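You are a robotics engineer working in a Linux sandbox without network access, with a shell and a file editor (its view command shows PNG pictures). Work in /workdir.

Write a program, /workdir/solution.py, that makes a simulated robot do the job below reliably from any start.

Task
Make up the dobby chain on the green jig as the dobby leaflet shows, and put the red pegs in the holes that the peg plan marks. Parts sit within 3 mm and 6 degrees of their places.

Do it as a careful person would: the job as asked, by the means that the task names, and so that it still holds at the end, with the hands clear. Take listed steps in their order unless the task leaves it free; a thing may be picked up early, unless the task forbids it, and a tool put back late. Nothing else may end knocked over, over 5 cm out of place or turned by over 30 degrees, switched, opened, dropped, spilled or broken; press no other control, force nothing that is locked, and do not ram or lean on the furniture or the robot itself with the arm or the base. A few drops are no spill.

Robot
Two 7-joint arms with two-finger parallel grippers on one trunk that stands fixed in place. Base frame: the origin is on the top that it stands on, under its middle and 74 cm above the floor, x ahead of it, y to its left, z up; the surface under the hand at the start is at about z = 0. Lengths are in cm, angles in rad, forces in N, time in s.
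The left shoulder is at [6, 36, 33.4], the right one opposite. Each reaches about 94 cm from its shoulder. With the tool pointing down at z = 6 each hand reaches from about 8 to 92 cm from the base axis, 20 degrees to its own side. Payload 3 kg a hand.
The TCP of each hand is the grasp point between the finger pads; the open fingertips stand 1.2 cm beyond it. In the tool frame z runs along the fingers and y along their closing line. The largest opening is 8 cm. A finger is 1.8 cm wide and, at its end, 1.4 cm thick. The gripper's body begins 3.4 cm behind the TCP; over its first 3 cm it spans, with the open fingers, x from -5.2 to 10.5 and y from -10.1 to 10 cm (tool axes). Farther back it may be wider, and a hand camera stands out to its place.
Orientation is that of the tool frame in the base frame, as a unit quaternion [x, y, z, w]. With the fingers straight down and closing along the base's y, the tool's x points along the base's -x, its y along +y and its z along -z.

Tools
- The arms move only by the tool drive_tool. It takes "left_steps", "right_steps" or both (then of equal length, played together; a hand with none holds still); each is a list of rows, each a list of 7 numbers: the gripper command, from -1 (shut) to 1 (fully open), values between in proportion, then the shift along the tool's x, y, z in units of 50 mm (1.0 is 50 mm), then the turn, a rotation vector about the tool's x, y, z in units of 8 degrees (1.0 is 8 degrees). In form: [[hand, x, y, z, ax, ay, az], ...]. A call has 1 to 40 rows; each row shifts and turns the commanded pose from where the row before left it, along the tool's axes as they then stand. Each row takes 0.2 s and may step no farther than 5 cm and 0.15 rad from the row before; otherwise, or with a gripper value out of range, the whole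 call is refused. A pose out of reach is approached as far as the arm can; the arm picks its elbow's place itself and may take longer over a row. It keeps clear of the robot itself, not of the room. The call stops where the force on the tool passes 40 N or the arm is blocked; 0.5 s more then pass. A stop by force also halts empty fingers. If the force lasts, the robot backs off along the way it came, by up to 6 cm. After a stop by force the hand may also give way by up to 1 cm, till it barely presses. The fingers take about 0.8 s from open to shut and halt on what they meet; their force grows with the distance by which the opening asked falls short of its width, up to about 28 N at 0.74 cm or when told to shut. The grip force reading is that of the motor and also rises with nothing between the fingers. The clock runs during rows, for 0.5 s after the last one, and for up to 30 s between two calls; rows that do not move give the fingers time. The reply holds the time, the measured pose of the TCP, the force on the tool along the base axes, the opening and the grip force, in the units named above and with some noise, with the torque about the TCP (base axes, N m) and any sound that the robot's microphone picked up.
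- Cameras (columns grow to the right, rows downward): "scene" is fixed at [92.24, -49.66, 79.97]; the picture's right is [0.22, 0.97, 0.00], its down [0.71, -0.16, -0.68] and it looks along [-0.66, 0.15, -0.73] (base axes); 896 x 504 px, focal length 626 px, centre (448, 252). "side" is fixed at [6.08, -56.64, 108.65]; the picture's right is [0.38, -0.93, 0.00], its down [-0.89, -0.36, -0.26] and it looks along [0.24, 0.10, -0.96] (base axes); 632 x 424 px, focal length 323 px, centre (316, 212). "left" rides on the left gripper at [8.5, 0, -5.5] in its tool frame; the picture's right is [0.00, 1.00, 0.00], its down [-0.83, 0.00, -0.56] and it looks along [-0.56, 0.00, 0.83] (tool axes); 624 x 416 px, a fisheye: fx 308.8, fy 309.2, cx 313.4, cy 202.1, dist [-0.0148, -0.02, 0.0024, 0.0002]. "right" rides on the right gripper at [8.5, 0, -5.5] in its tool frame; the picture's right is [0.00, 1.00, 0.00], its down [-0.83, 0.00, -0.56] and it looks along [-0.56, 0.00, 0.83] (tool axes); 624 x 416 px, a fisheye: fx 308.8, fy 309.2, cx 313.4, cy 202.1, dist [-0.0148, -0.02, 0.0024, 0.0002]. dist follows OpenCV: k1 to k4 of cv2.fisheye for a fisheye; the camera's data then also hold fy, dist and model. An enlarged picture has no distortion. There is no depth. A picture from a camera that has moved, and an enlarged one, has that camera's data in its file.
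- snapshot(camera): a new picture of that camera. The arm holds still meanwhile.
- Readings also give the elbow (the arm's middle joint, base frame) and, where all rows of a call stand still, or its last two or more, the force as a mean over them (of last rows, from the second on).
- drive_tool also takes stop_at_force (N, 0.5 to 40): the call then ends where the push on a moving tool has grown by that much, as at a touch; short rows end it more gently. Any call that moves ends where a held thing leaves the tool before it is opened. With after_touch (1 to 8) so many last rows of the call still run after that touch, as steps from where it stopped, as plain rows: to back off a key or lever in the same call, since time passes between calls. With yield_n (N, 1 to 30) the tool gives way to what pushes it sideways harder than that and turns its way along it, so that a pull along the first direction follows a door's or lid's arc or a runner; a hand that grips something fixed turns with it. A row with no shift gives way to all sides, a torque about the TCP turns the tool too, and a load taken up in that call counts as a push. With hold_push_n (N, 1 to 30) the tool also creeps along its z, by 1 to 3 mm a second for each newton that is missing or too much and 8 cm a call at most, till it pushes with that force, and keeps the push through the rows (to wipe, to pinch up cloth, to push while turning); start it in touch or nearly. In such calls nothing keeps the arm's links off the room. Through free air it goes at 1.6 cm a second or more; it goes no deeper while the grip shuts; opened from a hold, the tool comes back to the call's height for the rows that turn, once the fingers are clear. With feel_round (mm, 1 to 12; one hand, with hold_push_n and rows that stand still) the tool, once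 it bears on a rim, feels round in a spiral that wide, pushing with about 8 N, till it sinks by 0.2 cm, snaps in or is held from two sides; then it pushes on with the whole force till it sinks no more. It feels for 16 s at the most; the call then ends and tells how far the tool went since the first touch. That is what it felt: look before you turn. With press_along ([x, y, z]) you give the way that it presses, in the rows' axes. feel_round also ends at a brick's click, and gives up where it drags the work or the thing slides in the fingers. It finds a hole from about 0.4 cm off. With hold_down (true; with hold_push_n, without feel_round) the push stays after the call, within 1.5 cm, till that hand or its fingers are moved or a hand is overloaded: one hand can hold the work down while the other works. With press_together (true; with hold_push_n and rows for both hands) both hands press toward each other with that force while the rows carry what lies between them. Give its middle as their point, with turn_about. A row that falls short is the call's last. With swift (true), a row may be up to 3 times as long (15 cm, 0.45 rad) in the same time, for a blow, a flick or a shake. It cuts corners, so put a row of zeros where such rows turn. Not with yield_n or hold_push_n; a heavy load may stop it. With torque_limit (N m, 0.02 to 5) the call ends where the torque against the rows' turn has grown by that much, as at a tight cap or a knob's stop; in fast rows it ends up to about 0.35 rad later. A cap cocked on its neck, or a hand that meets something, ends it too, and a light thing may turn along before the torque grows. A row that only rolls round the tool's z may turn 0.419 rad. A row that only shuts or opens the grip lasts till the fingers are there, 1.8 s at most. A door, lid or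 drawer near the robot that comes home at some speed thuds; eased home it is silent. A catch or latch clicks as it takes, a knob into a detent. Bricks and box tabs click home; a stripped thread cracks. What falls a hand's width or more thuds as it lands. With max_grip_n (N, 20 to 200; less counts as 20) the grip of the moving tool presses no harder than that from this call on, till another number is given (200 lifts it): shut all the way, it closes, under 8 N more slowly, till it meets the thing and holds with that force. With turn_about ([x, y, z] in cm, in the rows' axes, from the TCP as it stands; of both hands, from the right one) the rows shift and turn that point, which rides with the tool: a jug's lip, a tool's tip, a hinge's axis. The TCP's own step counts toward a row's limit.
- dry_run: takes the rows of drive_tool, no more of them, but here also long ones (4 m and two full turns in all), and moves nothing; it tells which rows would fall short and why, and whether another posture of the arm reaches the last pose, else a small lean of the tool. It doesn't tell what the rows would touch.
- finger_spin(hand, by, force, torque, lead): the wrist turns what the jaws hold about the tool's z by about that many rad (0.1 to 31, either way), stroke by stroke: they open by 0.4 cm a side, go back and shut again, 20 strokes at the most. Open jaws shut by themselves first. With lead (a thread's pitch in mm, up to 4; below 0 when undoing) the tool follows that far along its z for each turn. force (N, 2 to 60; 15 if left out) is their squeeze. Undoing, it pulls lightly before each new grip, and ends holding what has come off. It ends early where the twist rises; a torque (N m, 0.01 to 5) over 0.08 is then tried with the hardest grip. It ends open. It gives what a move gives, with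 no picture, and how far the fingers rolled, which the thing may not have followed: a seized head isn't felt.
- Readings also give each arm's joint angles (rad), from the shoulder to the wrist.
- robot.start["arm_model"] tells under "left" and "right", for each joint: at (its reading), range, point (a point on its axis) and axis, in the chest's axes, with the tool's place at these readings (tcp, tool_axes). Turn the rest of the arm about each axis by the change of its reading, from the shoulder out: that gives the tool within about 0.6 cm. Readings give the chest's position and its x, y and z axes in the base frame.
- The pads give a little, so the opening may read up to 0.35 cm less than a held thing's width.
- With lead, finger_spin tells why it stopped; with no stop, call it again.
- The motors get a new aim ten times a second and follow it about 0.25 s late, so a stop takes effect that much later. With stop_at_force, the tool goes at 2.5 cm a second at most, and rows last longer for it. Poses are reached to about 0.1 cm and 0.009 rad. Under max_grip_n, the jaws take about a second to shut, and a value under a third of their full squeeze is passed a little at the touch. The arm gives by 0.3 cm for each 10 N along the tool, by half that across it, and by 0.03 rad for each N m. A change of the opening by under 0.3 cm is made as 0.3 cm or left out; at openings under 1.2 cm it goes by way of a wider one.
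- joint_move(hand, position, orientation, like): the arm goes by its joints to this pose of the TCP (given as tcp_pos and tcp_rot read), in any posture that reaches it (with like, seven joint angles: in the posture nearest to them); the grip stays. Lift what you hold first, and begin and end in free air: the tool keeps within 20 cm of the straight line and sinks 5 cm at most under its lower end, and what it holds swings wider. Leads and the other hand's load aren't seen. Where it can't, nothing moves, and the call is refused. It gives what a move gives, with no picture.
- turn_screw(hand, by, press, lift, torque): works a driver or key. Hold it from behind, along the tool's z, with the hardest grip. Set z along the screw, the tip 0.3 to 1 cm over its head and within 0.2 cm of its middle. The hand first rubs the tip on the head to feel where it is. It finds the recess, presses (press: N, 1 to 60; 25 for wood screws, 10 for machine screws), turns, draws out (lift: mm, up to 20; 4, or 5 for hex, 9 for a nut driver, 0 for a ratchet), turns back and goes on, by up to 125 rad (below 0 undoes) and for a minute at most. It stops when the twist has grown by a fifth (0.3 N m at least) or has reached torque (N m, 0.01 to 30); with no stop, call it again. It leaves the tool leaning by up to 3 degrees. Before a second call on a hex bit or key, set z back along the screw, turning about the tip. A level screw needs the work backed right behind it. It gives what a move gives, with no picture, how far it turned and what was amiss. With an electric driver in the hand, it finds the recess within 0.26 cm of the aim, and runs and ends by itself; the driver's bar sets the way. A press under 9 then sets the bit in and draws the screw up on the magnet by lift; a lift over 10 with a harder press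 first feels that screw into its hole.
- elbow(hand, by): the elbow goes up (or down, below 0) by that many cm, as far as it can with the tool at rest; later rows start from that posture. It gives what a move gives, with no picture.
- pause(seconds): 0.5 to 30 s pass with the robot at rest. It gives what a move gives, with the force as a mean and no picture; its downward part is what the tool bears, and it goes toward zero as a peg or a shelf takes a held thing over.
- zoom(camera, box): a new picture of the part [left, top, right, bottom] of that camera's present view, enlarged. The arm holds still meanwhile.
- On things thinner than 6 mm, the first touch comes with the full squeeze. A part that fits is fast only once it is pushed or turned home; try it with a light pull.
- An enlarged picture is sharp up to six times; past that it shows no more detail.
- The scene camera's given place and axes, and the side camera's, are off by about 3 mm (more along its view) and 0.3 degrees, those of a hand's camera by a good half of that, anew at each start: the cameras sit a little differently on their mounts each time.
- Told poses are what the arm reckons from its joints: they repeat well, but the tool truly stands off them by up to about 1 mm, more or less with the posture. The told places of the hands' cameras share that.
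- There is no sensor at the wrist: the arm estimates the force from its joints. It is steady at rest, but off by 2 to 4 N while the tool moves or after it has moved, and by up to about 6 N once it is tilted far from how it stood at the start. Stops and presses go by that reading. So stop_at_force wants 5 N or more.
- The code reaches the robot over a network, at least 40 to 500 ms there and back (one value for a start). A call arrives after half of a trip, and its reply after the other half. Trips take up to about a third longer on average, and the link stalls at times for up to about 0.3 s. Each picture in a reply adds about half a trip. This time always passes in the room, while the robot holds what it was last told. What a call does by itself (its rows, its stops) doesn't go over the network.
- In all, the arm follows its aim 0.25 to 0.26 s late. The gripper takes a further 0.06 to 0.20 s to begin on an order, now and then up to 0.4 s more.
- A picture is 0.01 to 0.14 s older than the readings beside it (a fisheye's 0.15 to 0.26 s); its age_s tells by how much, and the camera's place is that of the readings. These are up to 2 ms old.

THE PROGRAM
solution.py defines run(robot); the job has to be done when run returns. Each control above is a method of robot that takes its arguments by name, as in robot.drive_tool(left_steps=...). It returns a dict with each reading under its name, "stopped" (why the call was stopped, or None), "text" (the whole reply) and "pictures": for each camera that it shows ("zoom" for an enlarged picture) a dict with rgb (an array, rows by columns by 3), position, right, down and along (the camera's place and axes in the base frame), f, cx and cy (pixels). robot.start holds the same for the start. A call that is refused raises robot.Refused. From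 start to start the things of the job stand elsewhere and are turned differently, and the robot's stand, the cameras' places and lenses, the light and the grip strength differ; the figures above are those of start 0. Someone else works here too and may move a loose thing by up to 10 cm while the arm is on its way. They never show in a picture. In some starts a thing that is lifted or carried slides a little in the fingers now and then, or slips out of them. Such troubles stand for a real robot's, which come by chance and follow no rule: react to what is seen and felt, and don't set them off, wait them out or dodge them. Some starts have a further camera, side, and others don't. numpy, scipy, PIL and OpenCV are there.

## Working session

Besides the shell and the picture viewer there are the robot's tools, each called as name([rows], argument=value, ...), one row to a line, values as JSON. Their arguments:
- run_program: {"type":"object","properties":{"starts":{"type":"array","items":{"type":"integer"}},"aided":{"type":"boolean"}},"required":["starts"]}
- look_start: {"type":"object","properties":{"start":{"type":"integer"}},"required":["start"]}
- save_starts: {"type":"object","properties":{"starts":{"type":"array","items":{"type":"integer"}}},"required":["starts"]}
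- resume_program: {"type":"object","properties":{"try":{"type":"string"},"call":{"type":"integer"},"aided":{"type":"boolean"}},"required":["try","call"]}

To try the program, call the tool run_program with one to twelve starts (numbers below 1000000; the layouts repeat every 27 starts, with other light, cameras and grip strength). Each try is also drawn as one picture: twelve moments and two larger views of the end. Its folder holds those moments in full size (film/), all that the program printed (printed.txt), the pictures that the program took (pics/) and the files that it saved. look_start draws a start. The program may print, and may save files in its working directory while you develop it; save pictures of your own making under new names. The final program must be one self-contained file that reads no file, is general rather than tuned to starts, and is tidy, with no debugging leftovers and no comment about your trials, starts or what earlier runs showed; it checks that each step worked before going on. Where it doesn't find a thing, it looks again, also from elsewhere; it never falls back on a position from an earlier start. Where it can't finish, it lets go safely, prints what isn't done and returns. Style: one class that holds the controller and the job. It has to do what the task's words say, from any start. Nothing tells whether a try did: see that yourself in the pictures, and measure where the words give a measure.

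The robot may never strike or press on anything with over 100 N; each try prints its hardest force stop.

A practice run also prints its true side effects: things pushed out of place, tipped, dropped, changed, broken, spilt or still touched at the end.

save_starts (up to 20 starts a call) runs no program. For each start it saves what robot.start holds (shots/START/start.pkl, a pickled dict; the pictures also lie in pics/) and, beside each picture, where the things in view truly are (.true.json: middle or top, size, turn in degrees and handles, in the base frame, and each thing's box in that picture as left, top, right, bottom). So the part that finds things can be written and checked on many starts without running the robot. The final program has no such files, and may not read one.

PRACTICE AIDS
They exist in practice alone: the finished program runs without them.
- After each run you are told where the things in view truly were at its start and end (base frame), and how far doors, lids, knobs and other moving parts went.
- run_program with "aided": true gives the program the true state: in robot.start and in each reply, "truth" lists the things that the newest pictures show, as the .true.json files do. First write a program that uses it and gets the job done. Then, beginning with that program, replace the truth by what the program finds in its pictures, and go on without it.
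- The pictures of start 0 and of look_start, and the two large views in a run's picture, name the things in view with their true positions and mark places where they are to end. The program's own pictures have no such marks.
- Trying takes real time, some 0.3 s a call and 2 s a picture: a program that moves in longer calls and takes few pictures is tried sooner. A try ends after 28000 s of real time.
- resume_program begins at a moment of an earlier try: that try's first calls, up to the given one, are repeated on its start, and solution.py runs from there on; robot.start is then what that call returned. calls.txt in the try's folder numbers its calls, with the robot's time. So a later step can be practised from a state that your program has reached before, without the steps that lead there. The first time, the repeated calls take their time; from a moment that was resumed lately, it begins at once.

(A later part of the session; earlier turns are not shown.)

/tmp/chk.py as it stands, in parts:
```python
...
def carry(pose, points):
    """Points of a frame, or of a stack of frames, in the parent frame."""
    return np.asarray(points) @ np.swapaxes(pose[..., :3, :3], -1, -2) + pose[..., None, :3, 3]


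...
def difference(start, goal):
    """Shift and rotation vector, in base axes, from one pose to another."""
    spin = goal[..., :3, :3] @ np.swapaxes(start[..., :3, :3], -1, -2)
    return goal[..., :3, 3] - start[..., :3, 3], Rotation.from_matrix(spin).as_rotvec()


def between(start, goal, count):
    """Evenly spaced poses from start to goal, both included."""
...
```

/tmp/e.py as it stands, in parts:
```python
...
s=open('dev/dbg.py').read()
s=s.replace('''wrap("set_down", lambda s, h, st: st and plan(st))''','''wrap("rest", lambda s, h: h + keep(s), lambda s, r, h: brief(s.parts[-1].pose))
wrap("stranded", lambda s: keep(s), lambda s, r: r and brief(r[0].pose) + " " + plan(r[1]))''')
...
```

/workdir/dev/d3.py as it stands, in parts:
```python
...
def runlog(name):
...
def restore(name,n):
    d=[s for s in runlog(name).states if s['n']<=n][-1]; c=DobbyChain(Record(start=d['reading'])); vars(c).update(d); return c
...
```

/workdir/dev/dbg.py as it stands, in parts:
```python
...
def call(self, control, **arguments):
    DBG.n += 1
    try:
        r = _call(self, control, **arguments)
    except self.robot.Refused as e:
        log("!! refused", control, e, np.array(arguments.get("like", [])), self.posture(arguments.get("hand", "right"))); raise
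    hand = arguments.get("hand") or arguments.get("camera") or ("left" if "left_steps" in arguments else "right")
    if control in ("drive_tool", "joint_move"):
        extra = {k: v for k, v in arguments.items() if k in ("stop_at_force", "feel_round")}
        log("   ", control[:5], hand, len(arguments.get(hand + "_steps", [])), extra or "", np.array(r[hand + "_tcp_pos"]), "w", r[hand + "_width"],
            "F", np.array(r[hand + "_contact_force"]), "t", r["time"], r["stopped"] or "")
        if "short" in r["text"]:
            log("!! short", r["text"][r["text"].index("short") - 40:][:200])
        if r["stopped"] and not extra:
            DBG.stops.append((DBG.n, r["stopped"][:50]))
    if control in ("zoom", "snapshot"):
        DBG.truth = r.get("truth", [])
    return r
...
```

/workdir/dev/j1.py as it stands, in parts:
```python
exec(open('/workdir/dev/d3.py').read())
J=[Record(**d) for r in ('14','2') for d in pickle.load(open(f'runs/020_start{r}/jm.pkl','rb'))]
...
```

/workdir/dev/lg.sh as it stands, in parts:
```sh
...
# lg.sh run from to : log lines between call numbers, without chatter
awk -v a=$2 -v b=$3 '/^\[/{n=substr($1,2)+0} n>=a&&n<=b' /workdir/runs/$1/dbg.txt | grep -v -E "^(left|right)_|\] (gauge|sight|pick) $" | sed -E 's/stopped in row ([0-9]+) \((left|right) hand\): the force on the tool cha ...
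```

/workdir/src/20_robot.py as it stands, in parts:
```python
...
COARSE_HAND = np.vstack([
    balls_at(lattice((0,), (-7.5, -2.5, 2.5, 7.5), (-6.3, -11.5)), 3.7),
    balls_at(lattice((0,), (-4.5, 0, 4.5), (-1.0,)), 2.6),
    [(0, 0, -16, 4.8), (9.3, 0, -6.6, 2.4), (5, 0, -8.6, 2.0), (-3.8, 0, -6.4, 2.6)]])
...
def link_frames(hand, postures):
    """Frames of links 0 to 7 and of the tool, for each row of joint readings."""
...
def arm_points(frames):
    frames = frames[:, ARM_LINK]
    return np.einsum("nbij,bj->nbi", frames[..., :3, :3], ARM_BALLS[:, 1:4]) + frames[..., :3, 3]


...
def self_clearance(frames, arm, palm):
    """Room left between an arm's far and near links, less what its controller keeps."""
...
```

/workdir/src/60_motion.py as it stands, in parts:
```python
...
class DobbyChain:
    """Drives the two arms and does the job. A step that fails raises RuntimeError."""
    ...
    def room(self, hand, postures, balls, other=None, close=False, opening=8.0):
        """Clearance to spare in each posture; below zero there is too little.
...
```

```bash
cd /workdir && cat > dev/j2.py <<'E'
exec(open('/workdir/dev/d3.py').read())
import re
for r in sorted(glob.glob('runs/019_start*')):
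    seen=set(); L=open(r+'/dbg.txt').read().split('\n'); name=r.split('/')[1]
    for i,l in enumerate(L):
        if '!! refused' not in l: continue
        n=int(l[1:l.index(']')]); b,a=[np.array(x.split(),float) for x in re.findall(r'\[([^\]]*)\]',l)[1:]]
        if tuple(a.round(1)) in seen: continue
        seen.add(tuple(a.round(1)))
        m=[x for x in L[:i] if re.search(r'(drive|joint) (left|right)',x)]
        best=None
        for x in m[-12:]:
            h=re.search(r'(drive|joint) (left|right)',x).group(2); p=np.array(re.search(r' \[([^\]]*)\] w',x).group(1).split(),float); w=float(re.search(r'\] w ([-\d.]+)',x).group(1))
            if np.linalg.norm(link_frames(h,a)[0,8,:3,3]-p)<1.5: best=h,w
        if not best: continue
        h,w=best; P=np.linspace(a,b,21); F=link_frames(h,P); T=F[:,8]; pts=T[:,:3,3]
        S=between(T[0],T[-1],21); dev=np.degrees(np.linalg.norm(difference(S,T)[1],axis=1)).max()
        c=restore(name,n) if any(s['n']<=n for s in runlog(name).states) else DobbyChain(Record(start={}))
        arm=arm_points(F)
        print(name[9:],n,h[0],f"w{w:.1f}",pts[0].round(0),pts[-1].round(0),f"swing{np.linalg.norm(pts-S[:,:3,3],axis=1).max():.0f} dip{pts[[0,-1],2].min()-pts[:,2].min():.1f} dev{dev:.0f} room{c.room(h,P,COARSE_HAND).min():.1f} self{self_clearance(F,arm,carry(T,COARSE_HAND[:,:3])).min():.1f} q6 {a[5]:.2f} {b[5]:.2f} q4 {a[3]:.2f} {b[3]:.2f} q5 {a[4]:.1f} {b[4]:.1f}")
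E
python3 dev/j2.py
```

```text
0 685 r w1.1 [ 36. -10.  25.] [ 39. -25.  13.] swing8 dip0.0 dev17 room3.4 self5.9 q6 1.03 -0.24 q4 2.82 2.61 q5 1.5 2.5
0 972 r w1.1 [ 65. -32.  44.] [ 31. -29.  12.] swing9 dip0.0 dev12 room2.7 self5.9 q6 0.37 -0.44 q4 2.29 2.64 q5 1.5 2.7
0 1029 r w1.2 [ 48. -37.  12.] [ 41. -34.  13.] swing8 dip0.0 dev17 room2.8 self5.9 q6 0.41 -0.29 q4 2.68 2.62 q5 0.0 2.3
0 1031 r w1.2 [ 50. -33.  15.] [ 38. -19.  14.] swing4 dip0.7 dev5 room3.6 self5.9 q6 0.10 -0.24 q4 2.73 2.58 q5 0.8 2.5
0 1086 r w1.1 [38.  3. 12.] [ 39. -34.  14.] swing14 dip0.0 dev25 room2.8 self5.9 q6 0.50 -0.40 q4 2.40 2.59 q5 -0.1 2.4
0 1117 r w1.2 [ 46. -65.  15.] [ 36. -39.  14.] swing3 dip0.0 dev5 room3.7 self5.9 q6 0.07 -0.39 q4 2.50 2.62 q5 1.4 2.6
0 1174 r w1.1 [ 48. -76.  12.] [ 38. -62.  21.] swing10 dip0.0 dev23 room2.9 self5.9 q6 0.63 -0.14 q4 2.10 2.54 q5 0.1 2.7
0 1176 r w1.2 [ 45. -64.  27.] [ 39. -30.  13.] swing5 dip0.0 dev6 room3.3 self5.9 q6 -0.04 -0.39 q4 2.64 2.54 q5 1.4 2.6
0 1240 r w1.2 [33. -1. 12.] [ 34. -31.  14.] swing14 dip0.0 dev24 room2.6 self4.5 q6 0.44 -0.44 q4 2.59 2.65 q5 -0.1 2.7
0 1243 r w1.2 [ 52. -15.  20.] [ 43. -35.  19.] swing5 dip0.0 dev6 room5.9 self5.9 q6 0.02 -0.41 q4 2.53 2.49 q5 1.3 2.6
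0 1299 r w1.2 [30.  3. 12.] [ 46. -26.  16.] swing11 dip0.0 dev19 room2.8 self5.9 q6 0.45 -0.39 q4 2.55 2.50 q5 -0.0 2.1
0 1395 r w1.2 [ 48. -42.  12.] [ 41. -36.  19.] swing10 dip0.0 dev20 room2.9 self5.9 q6 0.42 -0.41 q4 2.65 2.62 q5 0.0 2.4
1 904 l w1.1 [36. 21. 25.] [34. 16. 12.] swing6 dip0.0 dev23 room2.4 self5.9 q6 1.33 0.29 q4 2.87 2.94 q5 1.2 -0.1
10 398 l w8.0 [41.  8. 43.] [ 4.  5. 64.] swing6 dip0.0 dev18 room2.1 self6.1 q6 0.88 0.84 q4 2.47 2.70 q5 0.2 1.2
12 761 r w1.1 [ 41. -49.  16.] [38. -7. 12.] swing14 dip0.0 dev179 room2.6 self5.9 q6 -0.31 0.37 q4 2.49 2.66 q5 -2.7 -0.0
12 766 r w1.1 [ 59. -20.  39.] [59.  8. 33.] swing4 dip0.0 dev6 room4.7 self5.9 q6 -0.43 0.11 q4 2.11 2.03 q5 -2.1 -1.1
12 771 r w1.1 [ 41. -49.  16.] [55.  5. 31.] swing14 dip0.0 dev24 room3.3 self5.9 q6 -0.34 0.32 q4 2.51 2.16 q5 -2.5 -0.9
12 781 r w1.1 [ 60. -25.  29.] [56.  8. 40.] swing4 dip0.0 dev7 room5.3 self5.9 q6 -0.12 0.13 q4 2.32 2.10 q5 -1.9 -1.0
12 783 r w1.1 [ 41. -49.  16.] [62.  2. 36.] swing11 dip0.0 dev23 room3.3 self5.9 q6 -0.36 0.11 q4 2.54 2.07 q5 -2.4 -1.1
2 82 l w8.0 [ 30. -38.  14.] [ 26. -37.  14.] swing1 dip0.7 dev1 room-5.7 self6.8 q6 1.00 0.87 q4 1.20 1.37 q5 0.5 -0.0
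2 86 l w8.0 [ 38. -36.  19.] [ 26. -37.  14.] swing0 dip0.0 dev1 room-5.3 self6.8 q6 0.91 0.87 q4 1.24 1.37 q5 0.2 -0.0
2 414 l w1.1 [  7. -13.  11.] [40.  1. 57.] swing14 dip0.0 dev15 room1.0 self6.4 q6 0.76 -0.12 q4 2.35 2.62 q5 -1.0 -0.4
3 477 r w1.1 [ 44. -32.  15.] [ 49. -24.  26.] swing6 dip0.0 dev5 room3.2 self6.3 q6 -0.13 -0.18 q4 2.59 2.86 q5 2.4 0.8
3 479 r w1.1 [ 32. -11.  15.] [29.  2. 12.] swing8 dip0.0 dev13 room2.5 self6.8 q6 -0.24 0.40 q4 2.78 2.60 q5 1.8 -0.1
3 487 r w1.1 [ 32. -10.  15.] [29. 23. 29.] swing5 dip0.0 dev7 room4.3 self6.2 q6 -0.26 0.28 q4 2.77 2.21 q5 1.8 0.8
4 238 r w1.1 [ 15. -75.  17.] [ 46. -55.  16.] swing6 dip0.0 dev10 room5.7 self6.2 q6 -0.21 0.22 q4 2.63 2.70 q5 2.1 1.1
4 639 r w1.1 [29.  1. 14.] [19.  6. 22.] swing3 dip0.0 dev3 room1.8 self5.9 q6 0.61 -0.43 q4 2.68 2.48 q5 1.9 2.0
4 824 r w1.1 [ 54. -56.  44.] [ 36. -40.  12.] swing11 dip0.0 dev18 room3.1 self5.9 q6 1.76 0.69 q4 1.71 2.87 q5 0.6 0.1
4 885 r w1.1 [ 31. -73.  12.] [ 48. -41.  17.] swing12 dip0.0 dev16 room2.7 self5.9 q6 0.45 -0.38 q4 2.57 2.49 q5 0.1 2.0
4 888 r w1.1 [ 56. -50.  22.] [ 40. -32.  14.] swing2 dip0.0 dev3 room4.3 self6.5 q6 0.02 -0.32 q4 2.45 2.58 q5 1.8 2.5
4 1148 r w1.1 [33. -1. 12.] [ 41. -34.  14.] swing13 dip0.0 dev20 room2.8 self5.9 q6 0.45 -0.36 q4 2.58 2.57 q5 -0.1 2.4
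4 1221 r w1.1 [34. -1. 12.] [ 39. -27.  15.] swing13 dip0.0 dev21 room3.3 self5.9 q6 0.44 -0.40 q4 2.58 2.50 q5 -0.0 2.7
4 1281 r w1.1 [33. -1. 12.] [ 38. -32.  14.] swing13 dip0.0 dev20 room3.0 self5.9 q6 0.44 -0.41 q4 2.59 2.58 q5 -0.1 2.5
4 1283 r w1.1 [39. -1. 17.] [ 31. -15.  14.] swing4 dip0.3 dev5 room3.6 self5.9 q6 -0.02 -0.43 q4 2.59 2.56 q5 1.4 2.5
4 1427 r w1.1 [33. -1. 12.] [ 36. -26.  13.] swing10 dip0.0 dev15 room2.4 self5.5 q6 0.44 -0.22 q4 2.58 2.69 q5 -0.0 2.5
4 1525 r w1.1 [ 46. -38.  15.] [ 54. -25.  23.] swing6 dip0.0 dev10 room4.7 self8.0 q6 -0.34 0.15 q4 2.50 2.67 q5 -2.3 -0.4
8 814 l w1.1 [52. 24. 17.] [52. 21. 25.] swing3 dip0.1 dev5 room2.1 self6.2 q6 0.12 0.01 q4 2.67 2.76 q5 -0.2 0.3
9 805 r w1.1 [ 32. -48.  11.] [54. -9. 25.] swing6 dip0.0 dev5 room0.9 self7.0 q6 -0.41 -0.25 q4 2.59 2.41 q5 -2.6 -1.3
9 894 r w1.1 [ 36. -10.  25.] [ 42. -42.  15.] swing9 dip0.0 dev21 room4.8 self5.9 q6 1.05 -0.13 q4 2.84 2.63 q5 1.6 2.5
9 898 r w1.1 [ 49. -40.  19.] [ 34. -60.  17.] swing4 dip0.5 dev7 room6.4 self7.7 q6 0.33 -0.36 q4 2.70 2.56 q5 2.0 2.5
9 945 r w1.1 [33. -1. 12.] [ 49. -12.  37.] swing4 dip0.0 dev18 room2.5 self5.9 q6 0.75 1.56 q4 2.43 1.98 q5 -0.2 0.6
9 949 r w1.1 [-10. -72.  17.] [ 25. -85.  19.] swing8 dip0.0 dev6 room5.6 self6.0 q6 -0.19 0.44 q4 2.55 2.45 q5 2.6 1.7
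9 1076 r w1.1 [ 46. -39.  16.] [ 30. -50.  13.] swing4 dip0.6 dev9 room3.1 self5.3 q6 0.30 -0.42 q4 2.75 2.65 q5 2.1 2.7
9 1236 r w1.1 [ 49. -27.  16.] [ 40. -40.  15.] swing3 dip1.4 dev14 room2.4 self5.9 q6 0.48 -0.42 q4 2.67 2.59 q5 1.9 2.4
9 1238 r w1.1 [ 43. -51.  16.] [ 23. -62.  17.] swing3 dip0.0 dev10 room5.7 self5.9 q6 0.03 -0.42 q4 2.67 2.67 q5 2.2 2.5
9 1301 r w1.1 [ 33. -16.  37.] [ 29. -43.  12.] swing6 dip0.0 dev4 room0.7 self3.0 q6 2.58 1.59 q4 2.57 2.95 q5 1.4 1.4
9 1417 r w1.1 [ 50. -51.  35.] [ 40. -26.  12.] swing7 dip0.0 dev14 room3.2 self6.4 q6 1.47 0.72 q4 2.21 2.69 q5 0.8 -0.0
9 1502 r w1.1 [ 54. -67.  33.] [ 31. -32.  12.] swing10 dip0.0 dev14 room2.4 self3.6 q6 0.50 -0.44 q4 2.35 2.66 q5 1.2 2.7
9 1553 r w1.1 [ 26. -76.  12.] [ 42. -40.  14.] swing13 dip0.0 dev17 room3.2 self5.9 q6 0.45 -0.31 q4 2.57 2.57 q5 0.1 2.3
9 1555 r w1.1 [ 46. -59.  18.] [ 36. -41.  18.] swing4 dip0.0 dev4 room5.3 self5.3 q6 0.00 -0.43 q4 2.69 2.81 q5 1.1 2.2
9 1608 r w1.1 [37.  3. 12.] [ 42. -24.  16.] swing12 dip0.0 dev23 room2.7 self5.9 q6 0.51 -0.44 q4 2.40 2.52 q5 -0.1 2.2
9 1611 r w1.1 [ 51. -15.  20.] [ 38. -30.  14.] swing3 dip0.0 dev4 room4.2 self5.9 q6 -0.03 -0.44 q4 2.48 2.53 q5 1.7 2.6
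9 1660 r w1.1 [ 19. -77.  12.] [ 40. -43.  16.] swing14 dip0.0 dev17 room2.8 self5.9 q6 0.43 -0.27 q4 2.64 2.63 q5 0.1 2.6
9 1663 r w1.1 [ 60. -22.  35.] [ 31. -31.  12.] swing8 dip0.0 dev10 room2.8 self3.6 q6 0.07 -0.44 q4 2.46 2.66 q5 1.1 2.7
9 1723 r w1.1 [29.  3. 12.] [ 37. -31.  13.] swing13 dip0.0 dev21 room2.7 self5.9 q6 0.46 -0.34 q4 2.55 2.63 q5 -0.0 2.5
9 1774 r w1.1 [ 50. -44.  12.] [ 43. -37.  12.] swing6 dip0.0 dev13 room2.2 self5.9 q6 0.43 -0.21 q4 2.59 2.66 q5 0.1 2.0
9 1777 r w1.1 [ 54. -30.  20.] [ 34. -31.  13.] swing5 dip0.0 dev5 room4.0 self5.9 q6 -0.13 -0.42 q4 2.68 2.63 q5 1.0 2.7
9 1831 r w1.1 [38. -5. 12.] [ 35. -29.  14.] swing12 dip0.0 dev22 room2.7 self5.6 q6 0.45 -0.44 q4 2.58 2.66 q5 -0.0 2.5
9 1883 r w1.1 [29.  3. 12.] [ 36. -29.  15.] swing14 dip0.0 dev22 room2.9 self5.9 q6 0.46 -0.35 q4 2.55 2.64 q5 -0.1 2.7
9 1885 r w1.1 [ 57. -29.  26.] [ 31. -31.  12.] swing4 dip0.0 dev2 room3.1 self3.3 q6 -0.05 -0.46 q4 2.42 2.65 q5 1.9 2.7
9 1916 r w1.1 [43. -4. 15.] [ 32. -23.  14.] swing4 dip0.0 dev9 room4.2 self4.4 q6 0.05 -0.42 q4 2.55 2.71 q5 1.2 2.4
9 1948 r w1.1 [38. -4. 12.] [ 47. -34.  18.] swing10 dip0.0 dev19 room3.2 self5.9 q6 0.45 -0.40 q4 2.58 2.53 q5 -0.0 2.1
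9 1981 r w1.1 [33. -1. 12.] [ 39. -26.  13.] swing10 dip0.0 dev17 room2.1 self5.9 q6 0.45 -0.27 q4 2.58 2.61 q5 -0.1 2.4
```

```bash
cd /workdir; wc -l src/*.py; cat src/10_head.py src/20_robot.py
```

```text
  106 src/10_head.py
  225 src/20_robot.py
  141 src/30_camera.py
  158 src/40_things.py
  286 src/50_finding.py
   76 src/55_handling.py
  167 src/60_motion.py
  177 src/65_seeing.py
  172 src/70_planning.py
  245 src/80_job.py
 1753 total
"""Make up the dobby chain on the green jig and peg it as the peg plan shows.

Lengths are in cm and poses are 4x4 matrices in the base frame.
"""
from itertools import product
from types import SimpleNamespace as Record

import cv2
import numpy as np
from scipy import ndimage
from scipy.spatial import ConvexHull
from scipy.spatial.distance import cdist
from scipy.spatial.transform import Rotation


# ---------------------------------------------------------------- geometry

def shift(x=0.0, y=0.0, z=0.0):
    pose = np.eye(4)
    pose[:3, 3] = x, y, z
    return pose


def turn(axis, degrees):
    i, j = {"x": (1, 2), "y": (2, 0), "z": (0, 1)}[axis]
    pose = np.eye(4)
    pose[i, i] = pose[j, j] = np.cos(np.radians(degrees))
    pose[j, i] = np.sin(np.radians(degrees))
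    pose[i, j] = -pose[j, i]
    return pose


def inverse(pose):
    return np.linalg.inv(pose)


def carry(pose, points):
    """Points of a frame, or of a stack of frames, in the parent frame."""
    return np.asarray(points) @ np.swapaxes(pose[..., :3, :3], -1, -2) + pose[..., None, :3, 3]


def unit(vectors):
    return vectors / np.maximum(np.linalg.norm(vectors, axis=-1, keepdims=True), 1e-9)


def difference(start, goal):
    """Shift and rotation vector, in base axes, from one pose to another."""
    spin = goal[..., :3, :3] @ np.swapaxes(start[..., :3, :3], -1, -2)
    return goal[..., :3, 3] - start[..., :3, 3], Rotation.from_matrix(spin).as_rotvec()


def between(start, goal, count):
    """Evenly spaced poses from start to goal, both included."""
    way, spin = difference(start, goal)
    share = np.linspace(0, 1, count)[:, None]
    poses = np.tile(start, (count, 1, 1))
    poses[:, :3, 3] += share * way
    poses[:, :3, :3] = Rotation.from_rotvec(share * spin).as_matrix() @ start[:3, :3]
    return poses


def lattice(*axes):
    return np.array(list(product(*axes)), float)


def box(pose, half, rounding=0.0):
    return Record(pose=pose, half=np.array(half, float) - rounding, rounding=rounding)


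def block(xs, ys, zs, rounding=0.0):
    """A box along the axes, given by its limits."""
    limits = np.array([xs, ys, zs], float)
    return box(shift(*limits.mean(1)), np.ptp(limits, axis=1) / 2, rounding)


def moved(pose, boxes):
    return [Record(pose=pose @ b.pose, half=b.half, rounding=b.rounding) for b in boxes]


def box_distance(points, boxes, reach=np.inf):
    """Signed distance of each point to the nearest box; boxes beyond reach may be left out."""
    flat = points.reshape(-1, 3)
    low, high = flat.min(0), flat.max(0)
    nearest = np.full(len(flat), 1e3)
    for b in boxes:
        axes, centre = b.pose[:3, :3], b.pose[:3, 3]
        extent = np.abs(axes) @ b.half + b.rounding + reach
        if np.all(centre + extent > low) and np.all(centre - extent < high):
            over = np.abs((flat - centre) @ axes) - b.half
            outside = np.maximum(over, 0)
            distance = np.sqrt(np.einsum("ij,ij->i", outside, outside))
            inside = distance == 0
            distance[inside] = over[inside].max(1)
            np.minimum(nearest, distance - b.rounding, out=nearest)
    return nearest.reshape(points.shape[:-1])


def clearance(poses, balls, boxes):
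    """For each pose of a body made of balls (x, y, z, radius), its least distance to the boxes."""
    return (box_distance(carry(poses, balls[:, :3]), boxes, 8.0) - balls[:, 3]).min(-1)


def balls_at(points, radius):
    return np.c_[points, np.full(len(points), radius)]


# ---------------------------------------------------------------- the robot

HANDS = ("right", "left")
OTHER = {"right": "left", "left": "right"}
MIRROR = {"right": np.eye(4), "left": np.diag([1.0, -1, 1, 1])}
DOWN = np.diag([-1.0, 1, -1, 1])
ARM_BASE = shift(6, -36, 0.1)
# Modified Denavit-Hartenberg rows (a, d, alpha) of the right arm; the left is its mirror image.
DH = ((0, 33.3, 0), (0, 0, -90), (0, 31.6, 90), (8.25, 0, 90), (-8.25, 38.4, -90), (0, 0, 90),
      (8.8, 0, 90))
JOINT_FRAMES = [turn("x", alpha) @ shift(a, 0, d) for a, d, alpha in DH]
JOINT_SIGN = np.array([1, 1, 1, -1, 1, -1, 1.0])
JOINT_ZERO = np.array([0, 0, 0, 0, 0, np.pi, 0])
JOINT_RANGE = np.array([[-2.862, -1.727, -2.862, 0.105, -2.862, -0.575, -3.647],
                        [2.862, 1.727, 2.862, 3.036, 2.862, 3.124, 2.076]])
FLANGE_TO_TOOL = shift(z=20.7) @ turn("z", 180)
PARKED = np.array([-1.5, -0.4, 0, 2.4, 0, 1.1, -1.5])
CAMERA_TILT = 34.2
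CAMERA_MOUNT = shift(8.5, 0, -5.5) @ turn("y", -CAMERA_TILT) @ turn("z", 90)
FINGER_TIP = 1.2

# The arm's links as balls: link, centre in that link's frame, radius.
ARM_BALLS = np.array([
    (0, 0, 0, 3, 7.3), (0, 0, 0, 9, 6.2), (0, -6, 0, 4, 8.0), (0, -12, 0, 3, 7.0),
    (1, 0, 0, -17, 5.7), (1, 0, -1, -12, 5.7), (1, 0, -4, -6, 5.3), (1, 0, -7.5, 0, 5.7),
    (1, 0, -3, 0, 5.7), (2, 0, 0, 3, 5.7), (2, 0, 0, 7.5, 5.7), (2, 0, -6, 4, 5.3),
    (2, 0, -12, 1, 5.7), (2, 0, -17, 0, 5.7), (3, 0, 0, -10, 5.7), (3, 2, 1, -6, 5.5),
    (3, 8.25, 6, 0, 5.5), (3, 8.25, 2, 0, 5.5), (3, 5, 4, -3, 5.3), (4, 0, 0, 2, 5.5),
    (4, 0, 0, 6, 5.5), (4, -4, 3, 4, 5.3), (4, -8.25, 9.5, 0, 5.7), (4, -7, 6, 1, 5.5),
    (5, 0, 0, -22, 5.7), (5, 0, 3, -18, 5.0), (5, 0, 7, -14, 3.8), (5, 0, 8.5, -10, 3.5),
    (5, 0, 9, -6, 3.8), (5, 0, 8, 0, 5.0), (5, 0, 5, 0, 5.0), (6, 0, 0, 1, 4.8),
    (6, 4.5, 0, 1, 5.0), (6, 8.8, 4, 0, 5.2), (6, 8.8, -1, 0, 4.6)])
ARM_LINK, ARM_RADIUS = ARM_BALLS[:, 0].astype(int), ARM_BALLS[:, 4]
SHOULDER = (ARM_LINK == 1) & (ARM_BALLS[:, 3] > -10)
# The gripper's body, wrist and camera in the tool frame.
PALM_BALLS = np.vstack([
    balls_at(lattice((-1, 1), np.linspace(-9.2, 9.2, 15), (-4.4,)), 1.05),
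    balls_at(lattice((0,), np.linspace(-8.2, 8.2, 9), (-6.5, -9.5)), 2.25),
    balls_at(lattice((-4.4,), (-0.8, 0.8), (-5.3, -7.5)), 1.0),
    [(0, 0, -13, 4.6), (0, 0, -17, 4.6), (0, 6, -13.5, 3.2), (0, -6, -13.5, 3.2),
     (9.3, 0, -6.6, 2.4), (6.3, 0, -8, 1.3), (3.5, 0, -9.3, 1.6)]])
# The whole hand in few balls, for long moves.
COARSE_HAND = np.vstack([
    balls_at(lattice((0,), (-7.5, -2.5, 2.5, 7.5), (-6.3, -11.5)), 3.7),
    balls_at(lattice((0,), (-4.5, 0, 4.5), (-1.0,)), 2.6),
    [(0, 0, -16, 4.8), (9.3, 0, -6.6, 2.4), (5, 0, -8.6, 2.0), (-3.8, 0, -6.4, 2.6)]])
# The table, the camera mast between the arms and the arms' own feet.
FIXTURES = [
    block((-60, 130), (-200, 200), (-30, 0)),
    *(box(turn("z", yaw), (5.2, 2.2, 5.5)) for yaw in range(0, 180, 45)),
    block((-3, 3), (-3, 3), (0, 9)), block((-10, 7.5), (-3, 3), (8.8, 12)),
    box(shift(-6.6, 0, 40) @ turn("y", -12.4), (2.6, 2.6, 34), 2.0),
    block((-22, -4), (-10, 10), (60, 80)),
    block((-10, 4.5), (26.3, 45.7), (-1, 2.5)), block((-10, 4.5), (-45.7, -26.3), (-1, 2.5)),
    block((-12, 13.3), (28.7, 43.3), (-8, 12), 7.2), block((-12, 13.3), (-43.3, -28.7), (-8, 12), 7.2)]
# Long moves keep over the things on the table and away from the furniture round it.
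AIRWAY = [block((-60, 130), (-200, 200), (-30, 6)), block((-90, -26), (-200, 200), (0, 150)),
          block((73, 130), (-200, 200), (0, 150))]


def card_zone(first, last):
    """The space at the back of the table, between two values of y, where cards may lean."""
    return box(shift(45, (first + last) / 2) @ turn("y", 22) @ shift(15, 0, 15), (15, (last - first) / 2, 18))


def neighbours(y):
    """The space that other work may take up on both sides of a jig at this y."""
    return [card_zone(-200, y - 58), card_zone(y + 52, 200),
            block((-12, 75), (-200, y - 66), (0, 18)), block((-12, 75), (y + 62, 200), (0, 18))]


def finger_balls(opening):
    """Points all over the two fingers at this opening."""
    x, depth, z, side = lattice(np.linspace(-0.9, 0.9, 4), (0, 0.5, 1),
                                np.linspace(FINGER_TIP, -3.4, 8), (-1, 1)).T
    thickness = np.interp(FINGER_TIP - z, (1.8, 2.5, 3.6, 4.6), (1.45, 1.6, 2.3, 2.65))
    return balls_at(np.c_[x, side * (opening / 2 + depth * thickness), z], 0.0)


def hand_balls(opening):
    return np.vstack([PALM_BALLS + (0, 0, 0, 0.3), finger_balls(opening)])


def hand_boxes(opening):
    """A hand as boxes in its tool frame, the fingers first."""
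    fingers = [block((-0.9, 0.9), sorted((side * opening / 2, side * (opening / 2 + thick))), span)
               for side in (-1, 1) for thick, span in ((1.55, (-1.2, FINGER_TIP)), (2.7, (-3.4, -1.2)))]
    return fingers + [block((-2.2, 2.2), (-10.3, 10.3), (-12, -3.4)), block((-5.4, 0), (-1.8, 1.8), (-8.5, -4.3)),
                      block((2, 11.7), (-2.4, 2.4), (-11, -4.2), 1.5), block((-4.6, 4.6), (-9, 9), (-22, -10), 3)]


def about_z(angles):
    poses = np.tile(np.eye(4), (len(angles), 1, 1))
    poses[:, 0, 0] = poses[:, 1, 1] = np.cos(angles)
    poses[:, 1, 0] = np.sin(angles)
    poses[:, 0, 1] = -poses[:, 1, 0]
    return poses


def link_frames(hand, postures):
    """Frames of links 0 to 7 and of the tool, for each row of joint readings."""
    angles = np.atleast_2d(postures) * JOINT_SIGN + JOINT_ZERO
    frames = [np.tile(MIRROR[hand] @ ARM_BASE, (len(angles), 1, 1))]
    for joint, fixed in enumerate(JOINT_FRAMES):
        frames.append(frames[-1] @ fixed @ about_z(angles[:, joint]))
    frames.append(frames[-1] @ FLANGE_TO_TOOL @ MIRROR[hand])
    return np.stack(frames, 1)


def arm_points(frames):
    frames = frames[:, ARM_LINK]
    return np.einsum("nbij,bj->nbi", frames[..., :3, :3], ARM_BALLS[:, 1:4]) + frames[..., :3, 3]


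def whole_arm(hand, posture, balls=COARSE_HAND):
    """An arm with its hand as balls in the base frame."""
    frames = link_frames(hand, posture)
    points = np.vstack([arm_points(frames)[0], carry(frames[0, 8], balls[:, :3])])
    return np.c_[points, np.r_[ARM_RADIUS, balls[:, 3]]]


def ball_gap(points, radii, balls):
    """For each set of balls in a stack, the least gap to a set of fixed balls."""
    gaps = cdist(points.reshape(-1, 3), balls[:, :3]) - balls[:, 3]
    return (gaps.min(1).reshape(points.shape[:2]) - radii).min(1)


def limit_margin(postures):
    return np.minimum(postures - JOINT_RANGE[0], JOINT_RANGE[1] - postures).min(-1)


def postures_for(hand, tool, samples=60):
    """Joint readings that give this tool pose, in closed form for sampled wrist rolls."""
    flange = inverse(ARM_BASE) @ MIRROR[hand] @ tool @ MIRROR[hand] @ inverse(FLANGE_TO_TOOL)
    q7 = np.linspace(*JOINT_RANGE[:, 6], samples)
    wrist = flange @ about_z(-q7) @ inverse(JOINT_FRAMES[6])
    shoulder = (inverse(wrist) @ [0, 0, 33.3, 1])[:, :3]
    upper, lower = np.hypot(31.6, 8.25), np.hypot(38.4, 8.25)
    found = []
    with np.errstate(invalid="ignore"):
        elbow = np.arccos((upper ** 2 + lower ** 2 - (shoulder ** 2).sum(1)) / (2 * upper * lower))
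        q4 = elbow - np.pi - np.arctan2(8.25, 31.6) - np.arctan2(8.25, 38.4)
        across = 8.25 - 8.25 * np.cos(q4) - 31.6 * np.sin(q4)
        along = 8.25 * np.sin(q4) - 31.6 * np.cos(q4) - 38.4
        spread = np.arccos(along / np.hypot(shoulder[:, 0], shoulder[:, 1]))
        for wrist_side in (1, -1):
            q6 = np.arctan2(shoulder[:, 0], shoulder[:, 1]) + wrist_side * spread
            sixth = JOINT_FRAMES[5] @ about_z(q6)
            seen = np.einsum("nij,nj->ni", sixth[:, :3, :3], shoulder)
            q5 = np.arctan2(0, across) - np.arctan2(seen[:, 1], seen[:, 0])
            forearm = JOINT_FRAMES[3] @ about_z(q4) @ JOINT_FRAMES[4] @ about_z(q5) @ sixth
            third = wrist[:, :3, :3] @ np.swapaxes(forearm[:, :3, :3], 1, 2)
            for side in (1, -1):
                q1 = np.arctan2(side * third[:, 1, 2], side * third[:, 0, 2])
                q2 = side * np.arccos(np.clip(third[:, 2, 2], -1, 1))
                q3 = np.arctan2(side * third[:, 2, 1], -side * third[:, 2, 0])
                postures = (np.c_[q1, q2, q3, q4, q5, q6, q7] - JOINT_ZERO) * JOINT_SIGN
                postures[:, :6] = (postures[:, :6] + np.pi) % (2 * np.pi) - np.pi
                found.append(postures[limit_margin(postures) > 0.05])
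    found = np.concatenate(found)
    found = found[np.argsort(awkwardness(found))]
    if len(found) > 1:
        # With the forearm square to the tool the roll samples skip the upright postures.
        middles = (found[0] + found[1:6]) / 2
        middles = middles[np.abs(middles - found[0]).max(1) < 1.1]
        found = np.vstack([found, follow(hand, middles, tool)])
    return found[np.isfinite(found[:, 0])]


def follow(hand, postures, tool):
    """Where the least joint motion takes these postures on the way to a nearby tool pose.

    A posture that can't get there comes back as NaN.
    """
    postures = np.array(postures, ndmin=2)
    if not len(postures):
        return postures
    goal = MIRROR[hand] @ tool @ MIRROR[hand]
    for _ in range(30):
        frames = link_frames("right", postures)
        way, spin = difference(frames[:, 8], goal)
        error = np.c_[way, 30 * spin]
        size = np.linalg.norm(error, axis=1, keepdims=True)
        if size.max() < 0.05:
            break
        axes = frames[:, 1:8, :3, 2] * JOINT_SIGN[:, None]
        levers = frames[:, 8:, :3, 3] - frames[:, 1:8, :3, 3]
        rates = np.concatenate([np.cross(axes, levers), 30 * axes], 2)
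        step = error * np.minimum(1, 2.5 / np.maximum(size, 1e-9))
        damped = np.swapaxes(rates, 1, 2) @ rates + 2.0 * np.eye(6)
        postures += (rates @ np.linalg.solve(damped, step[..., None]))[..., 0]
    postures[(size[:, 0] > 0.1) | (limit_margin(postures) < 0.04)] = np.nan
    return postures


def column_clearance(tools, opening):
    """Room left between a hand and the arms' upright columns, less what its controller keeps."""
    guards = np.array([(0, opening / 2 + 0.9, 0.4, 11.6), (0, 8, -4.9, 12.7), (8.9, 0.4, -7, 12.3),
                       (-5.9, 1.8, -4.1, 9.6)])
    guards = np.vstack([guards, guards * (1, -1, 1, 1)])
    x, y, z = np.moveaxis(carry(tools, guards[:, :3]), -1, 0)
    distance = np.linalg.norm([x - ARM_BASE[0, 3], np.abs(y) + ARM_BASE[1, 3], np.maximum(z - 30, 0)], axis=0)
    return (distance - guards[:, 3]).min(-1) - 0.3


def self_clearance(frames, arm, palm):
    """Room left between an arm's far and near links, less what its controller keeps."""
    def gap(points, radii, chosen):
        distance = np.linalg.norm(points[:, :, None] - arm[:, None, chosen], axis=-1)
        return (distance - radii[:, None] - ARM_RADIUS[chosen]).min((1, 2))

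    wrist = ARM_LINK >= 5
    low_palm = COARSE_HAND[:, 2] > -10
    return np.min([gap(arm[:, wrist], ARM_RADIUS[wrist], ARM_LINK <= 2) - 2.0,
                   gap(palm, COARSE_HAND[:, 3], SHOULDER | (ARM_LINK == 2)) - 4.0,
                   gap(palm[:, low_palm], COARSE_HAND[low_palm, 3], np.isin(ARM_LINK, (3, 4, 5)))], 0)


def awkwardness(postures):
    """A cost that prefers an upright arm with a straight wrist, away from the joint limits."""
    q = np.atleast_2d(postures)
    return (0.5 * q[:, 2] ** 2 + 0.3 * q[:, 4] ** 2 + 0.1 * q[:, 0] ** 2 + 0.05 * (q[:, 6] + 0.8) ** 2
            + 12 * np.maximum(0, 0.3 - limit_margin(q)) + 3 * np.maximum(0, 0.8 - q[:, 3]))
```

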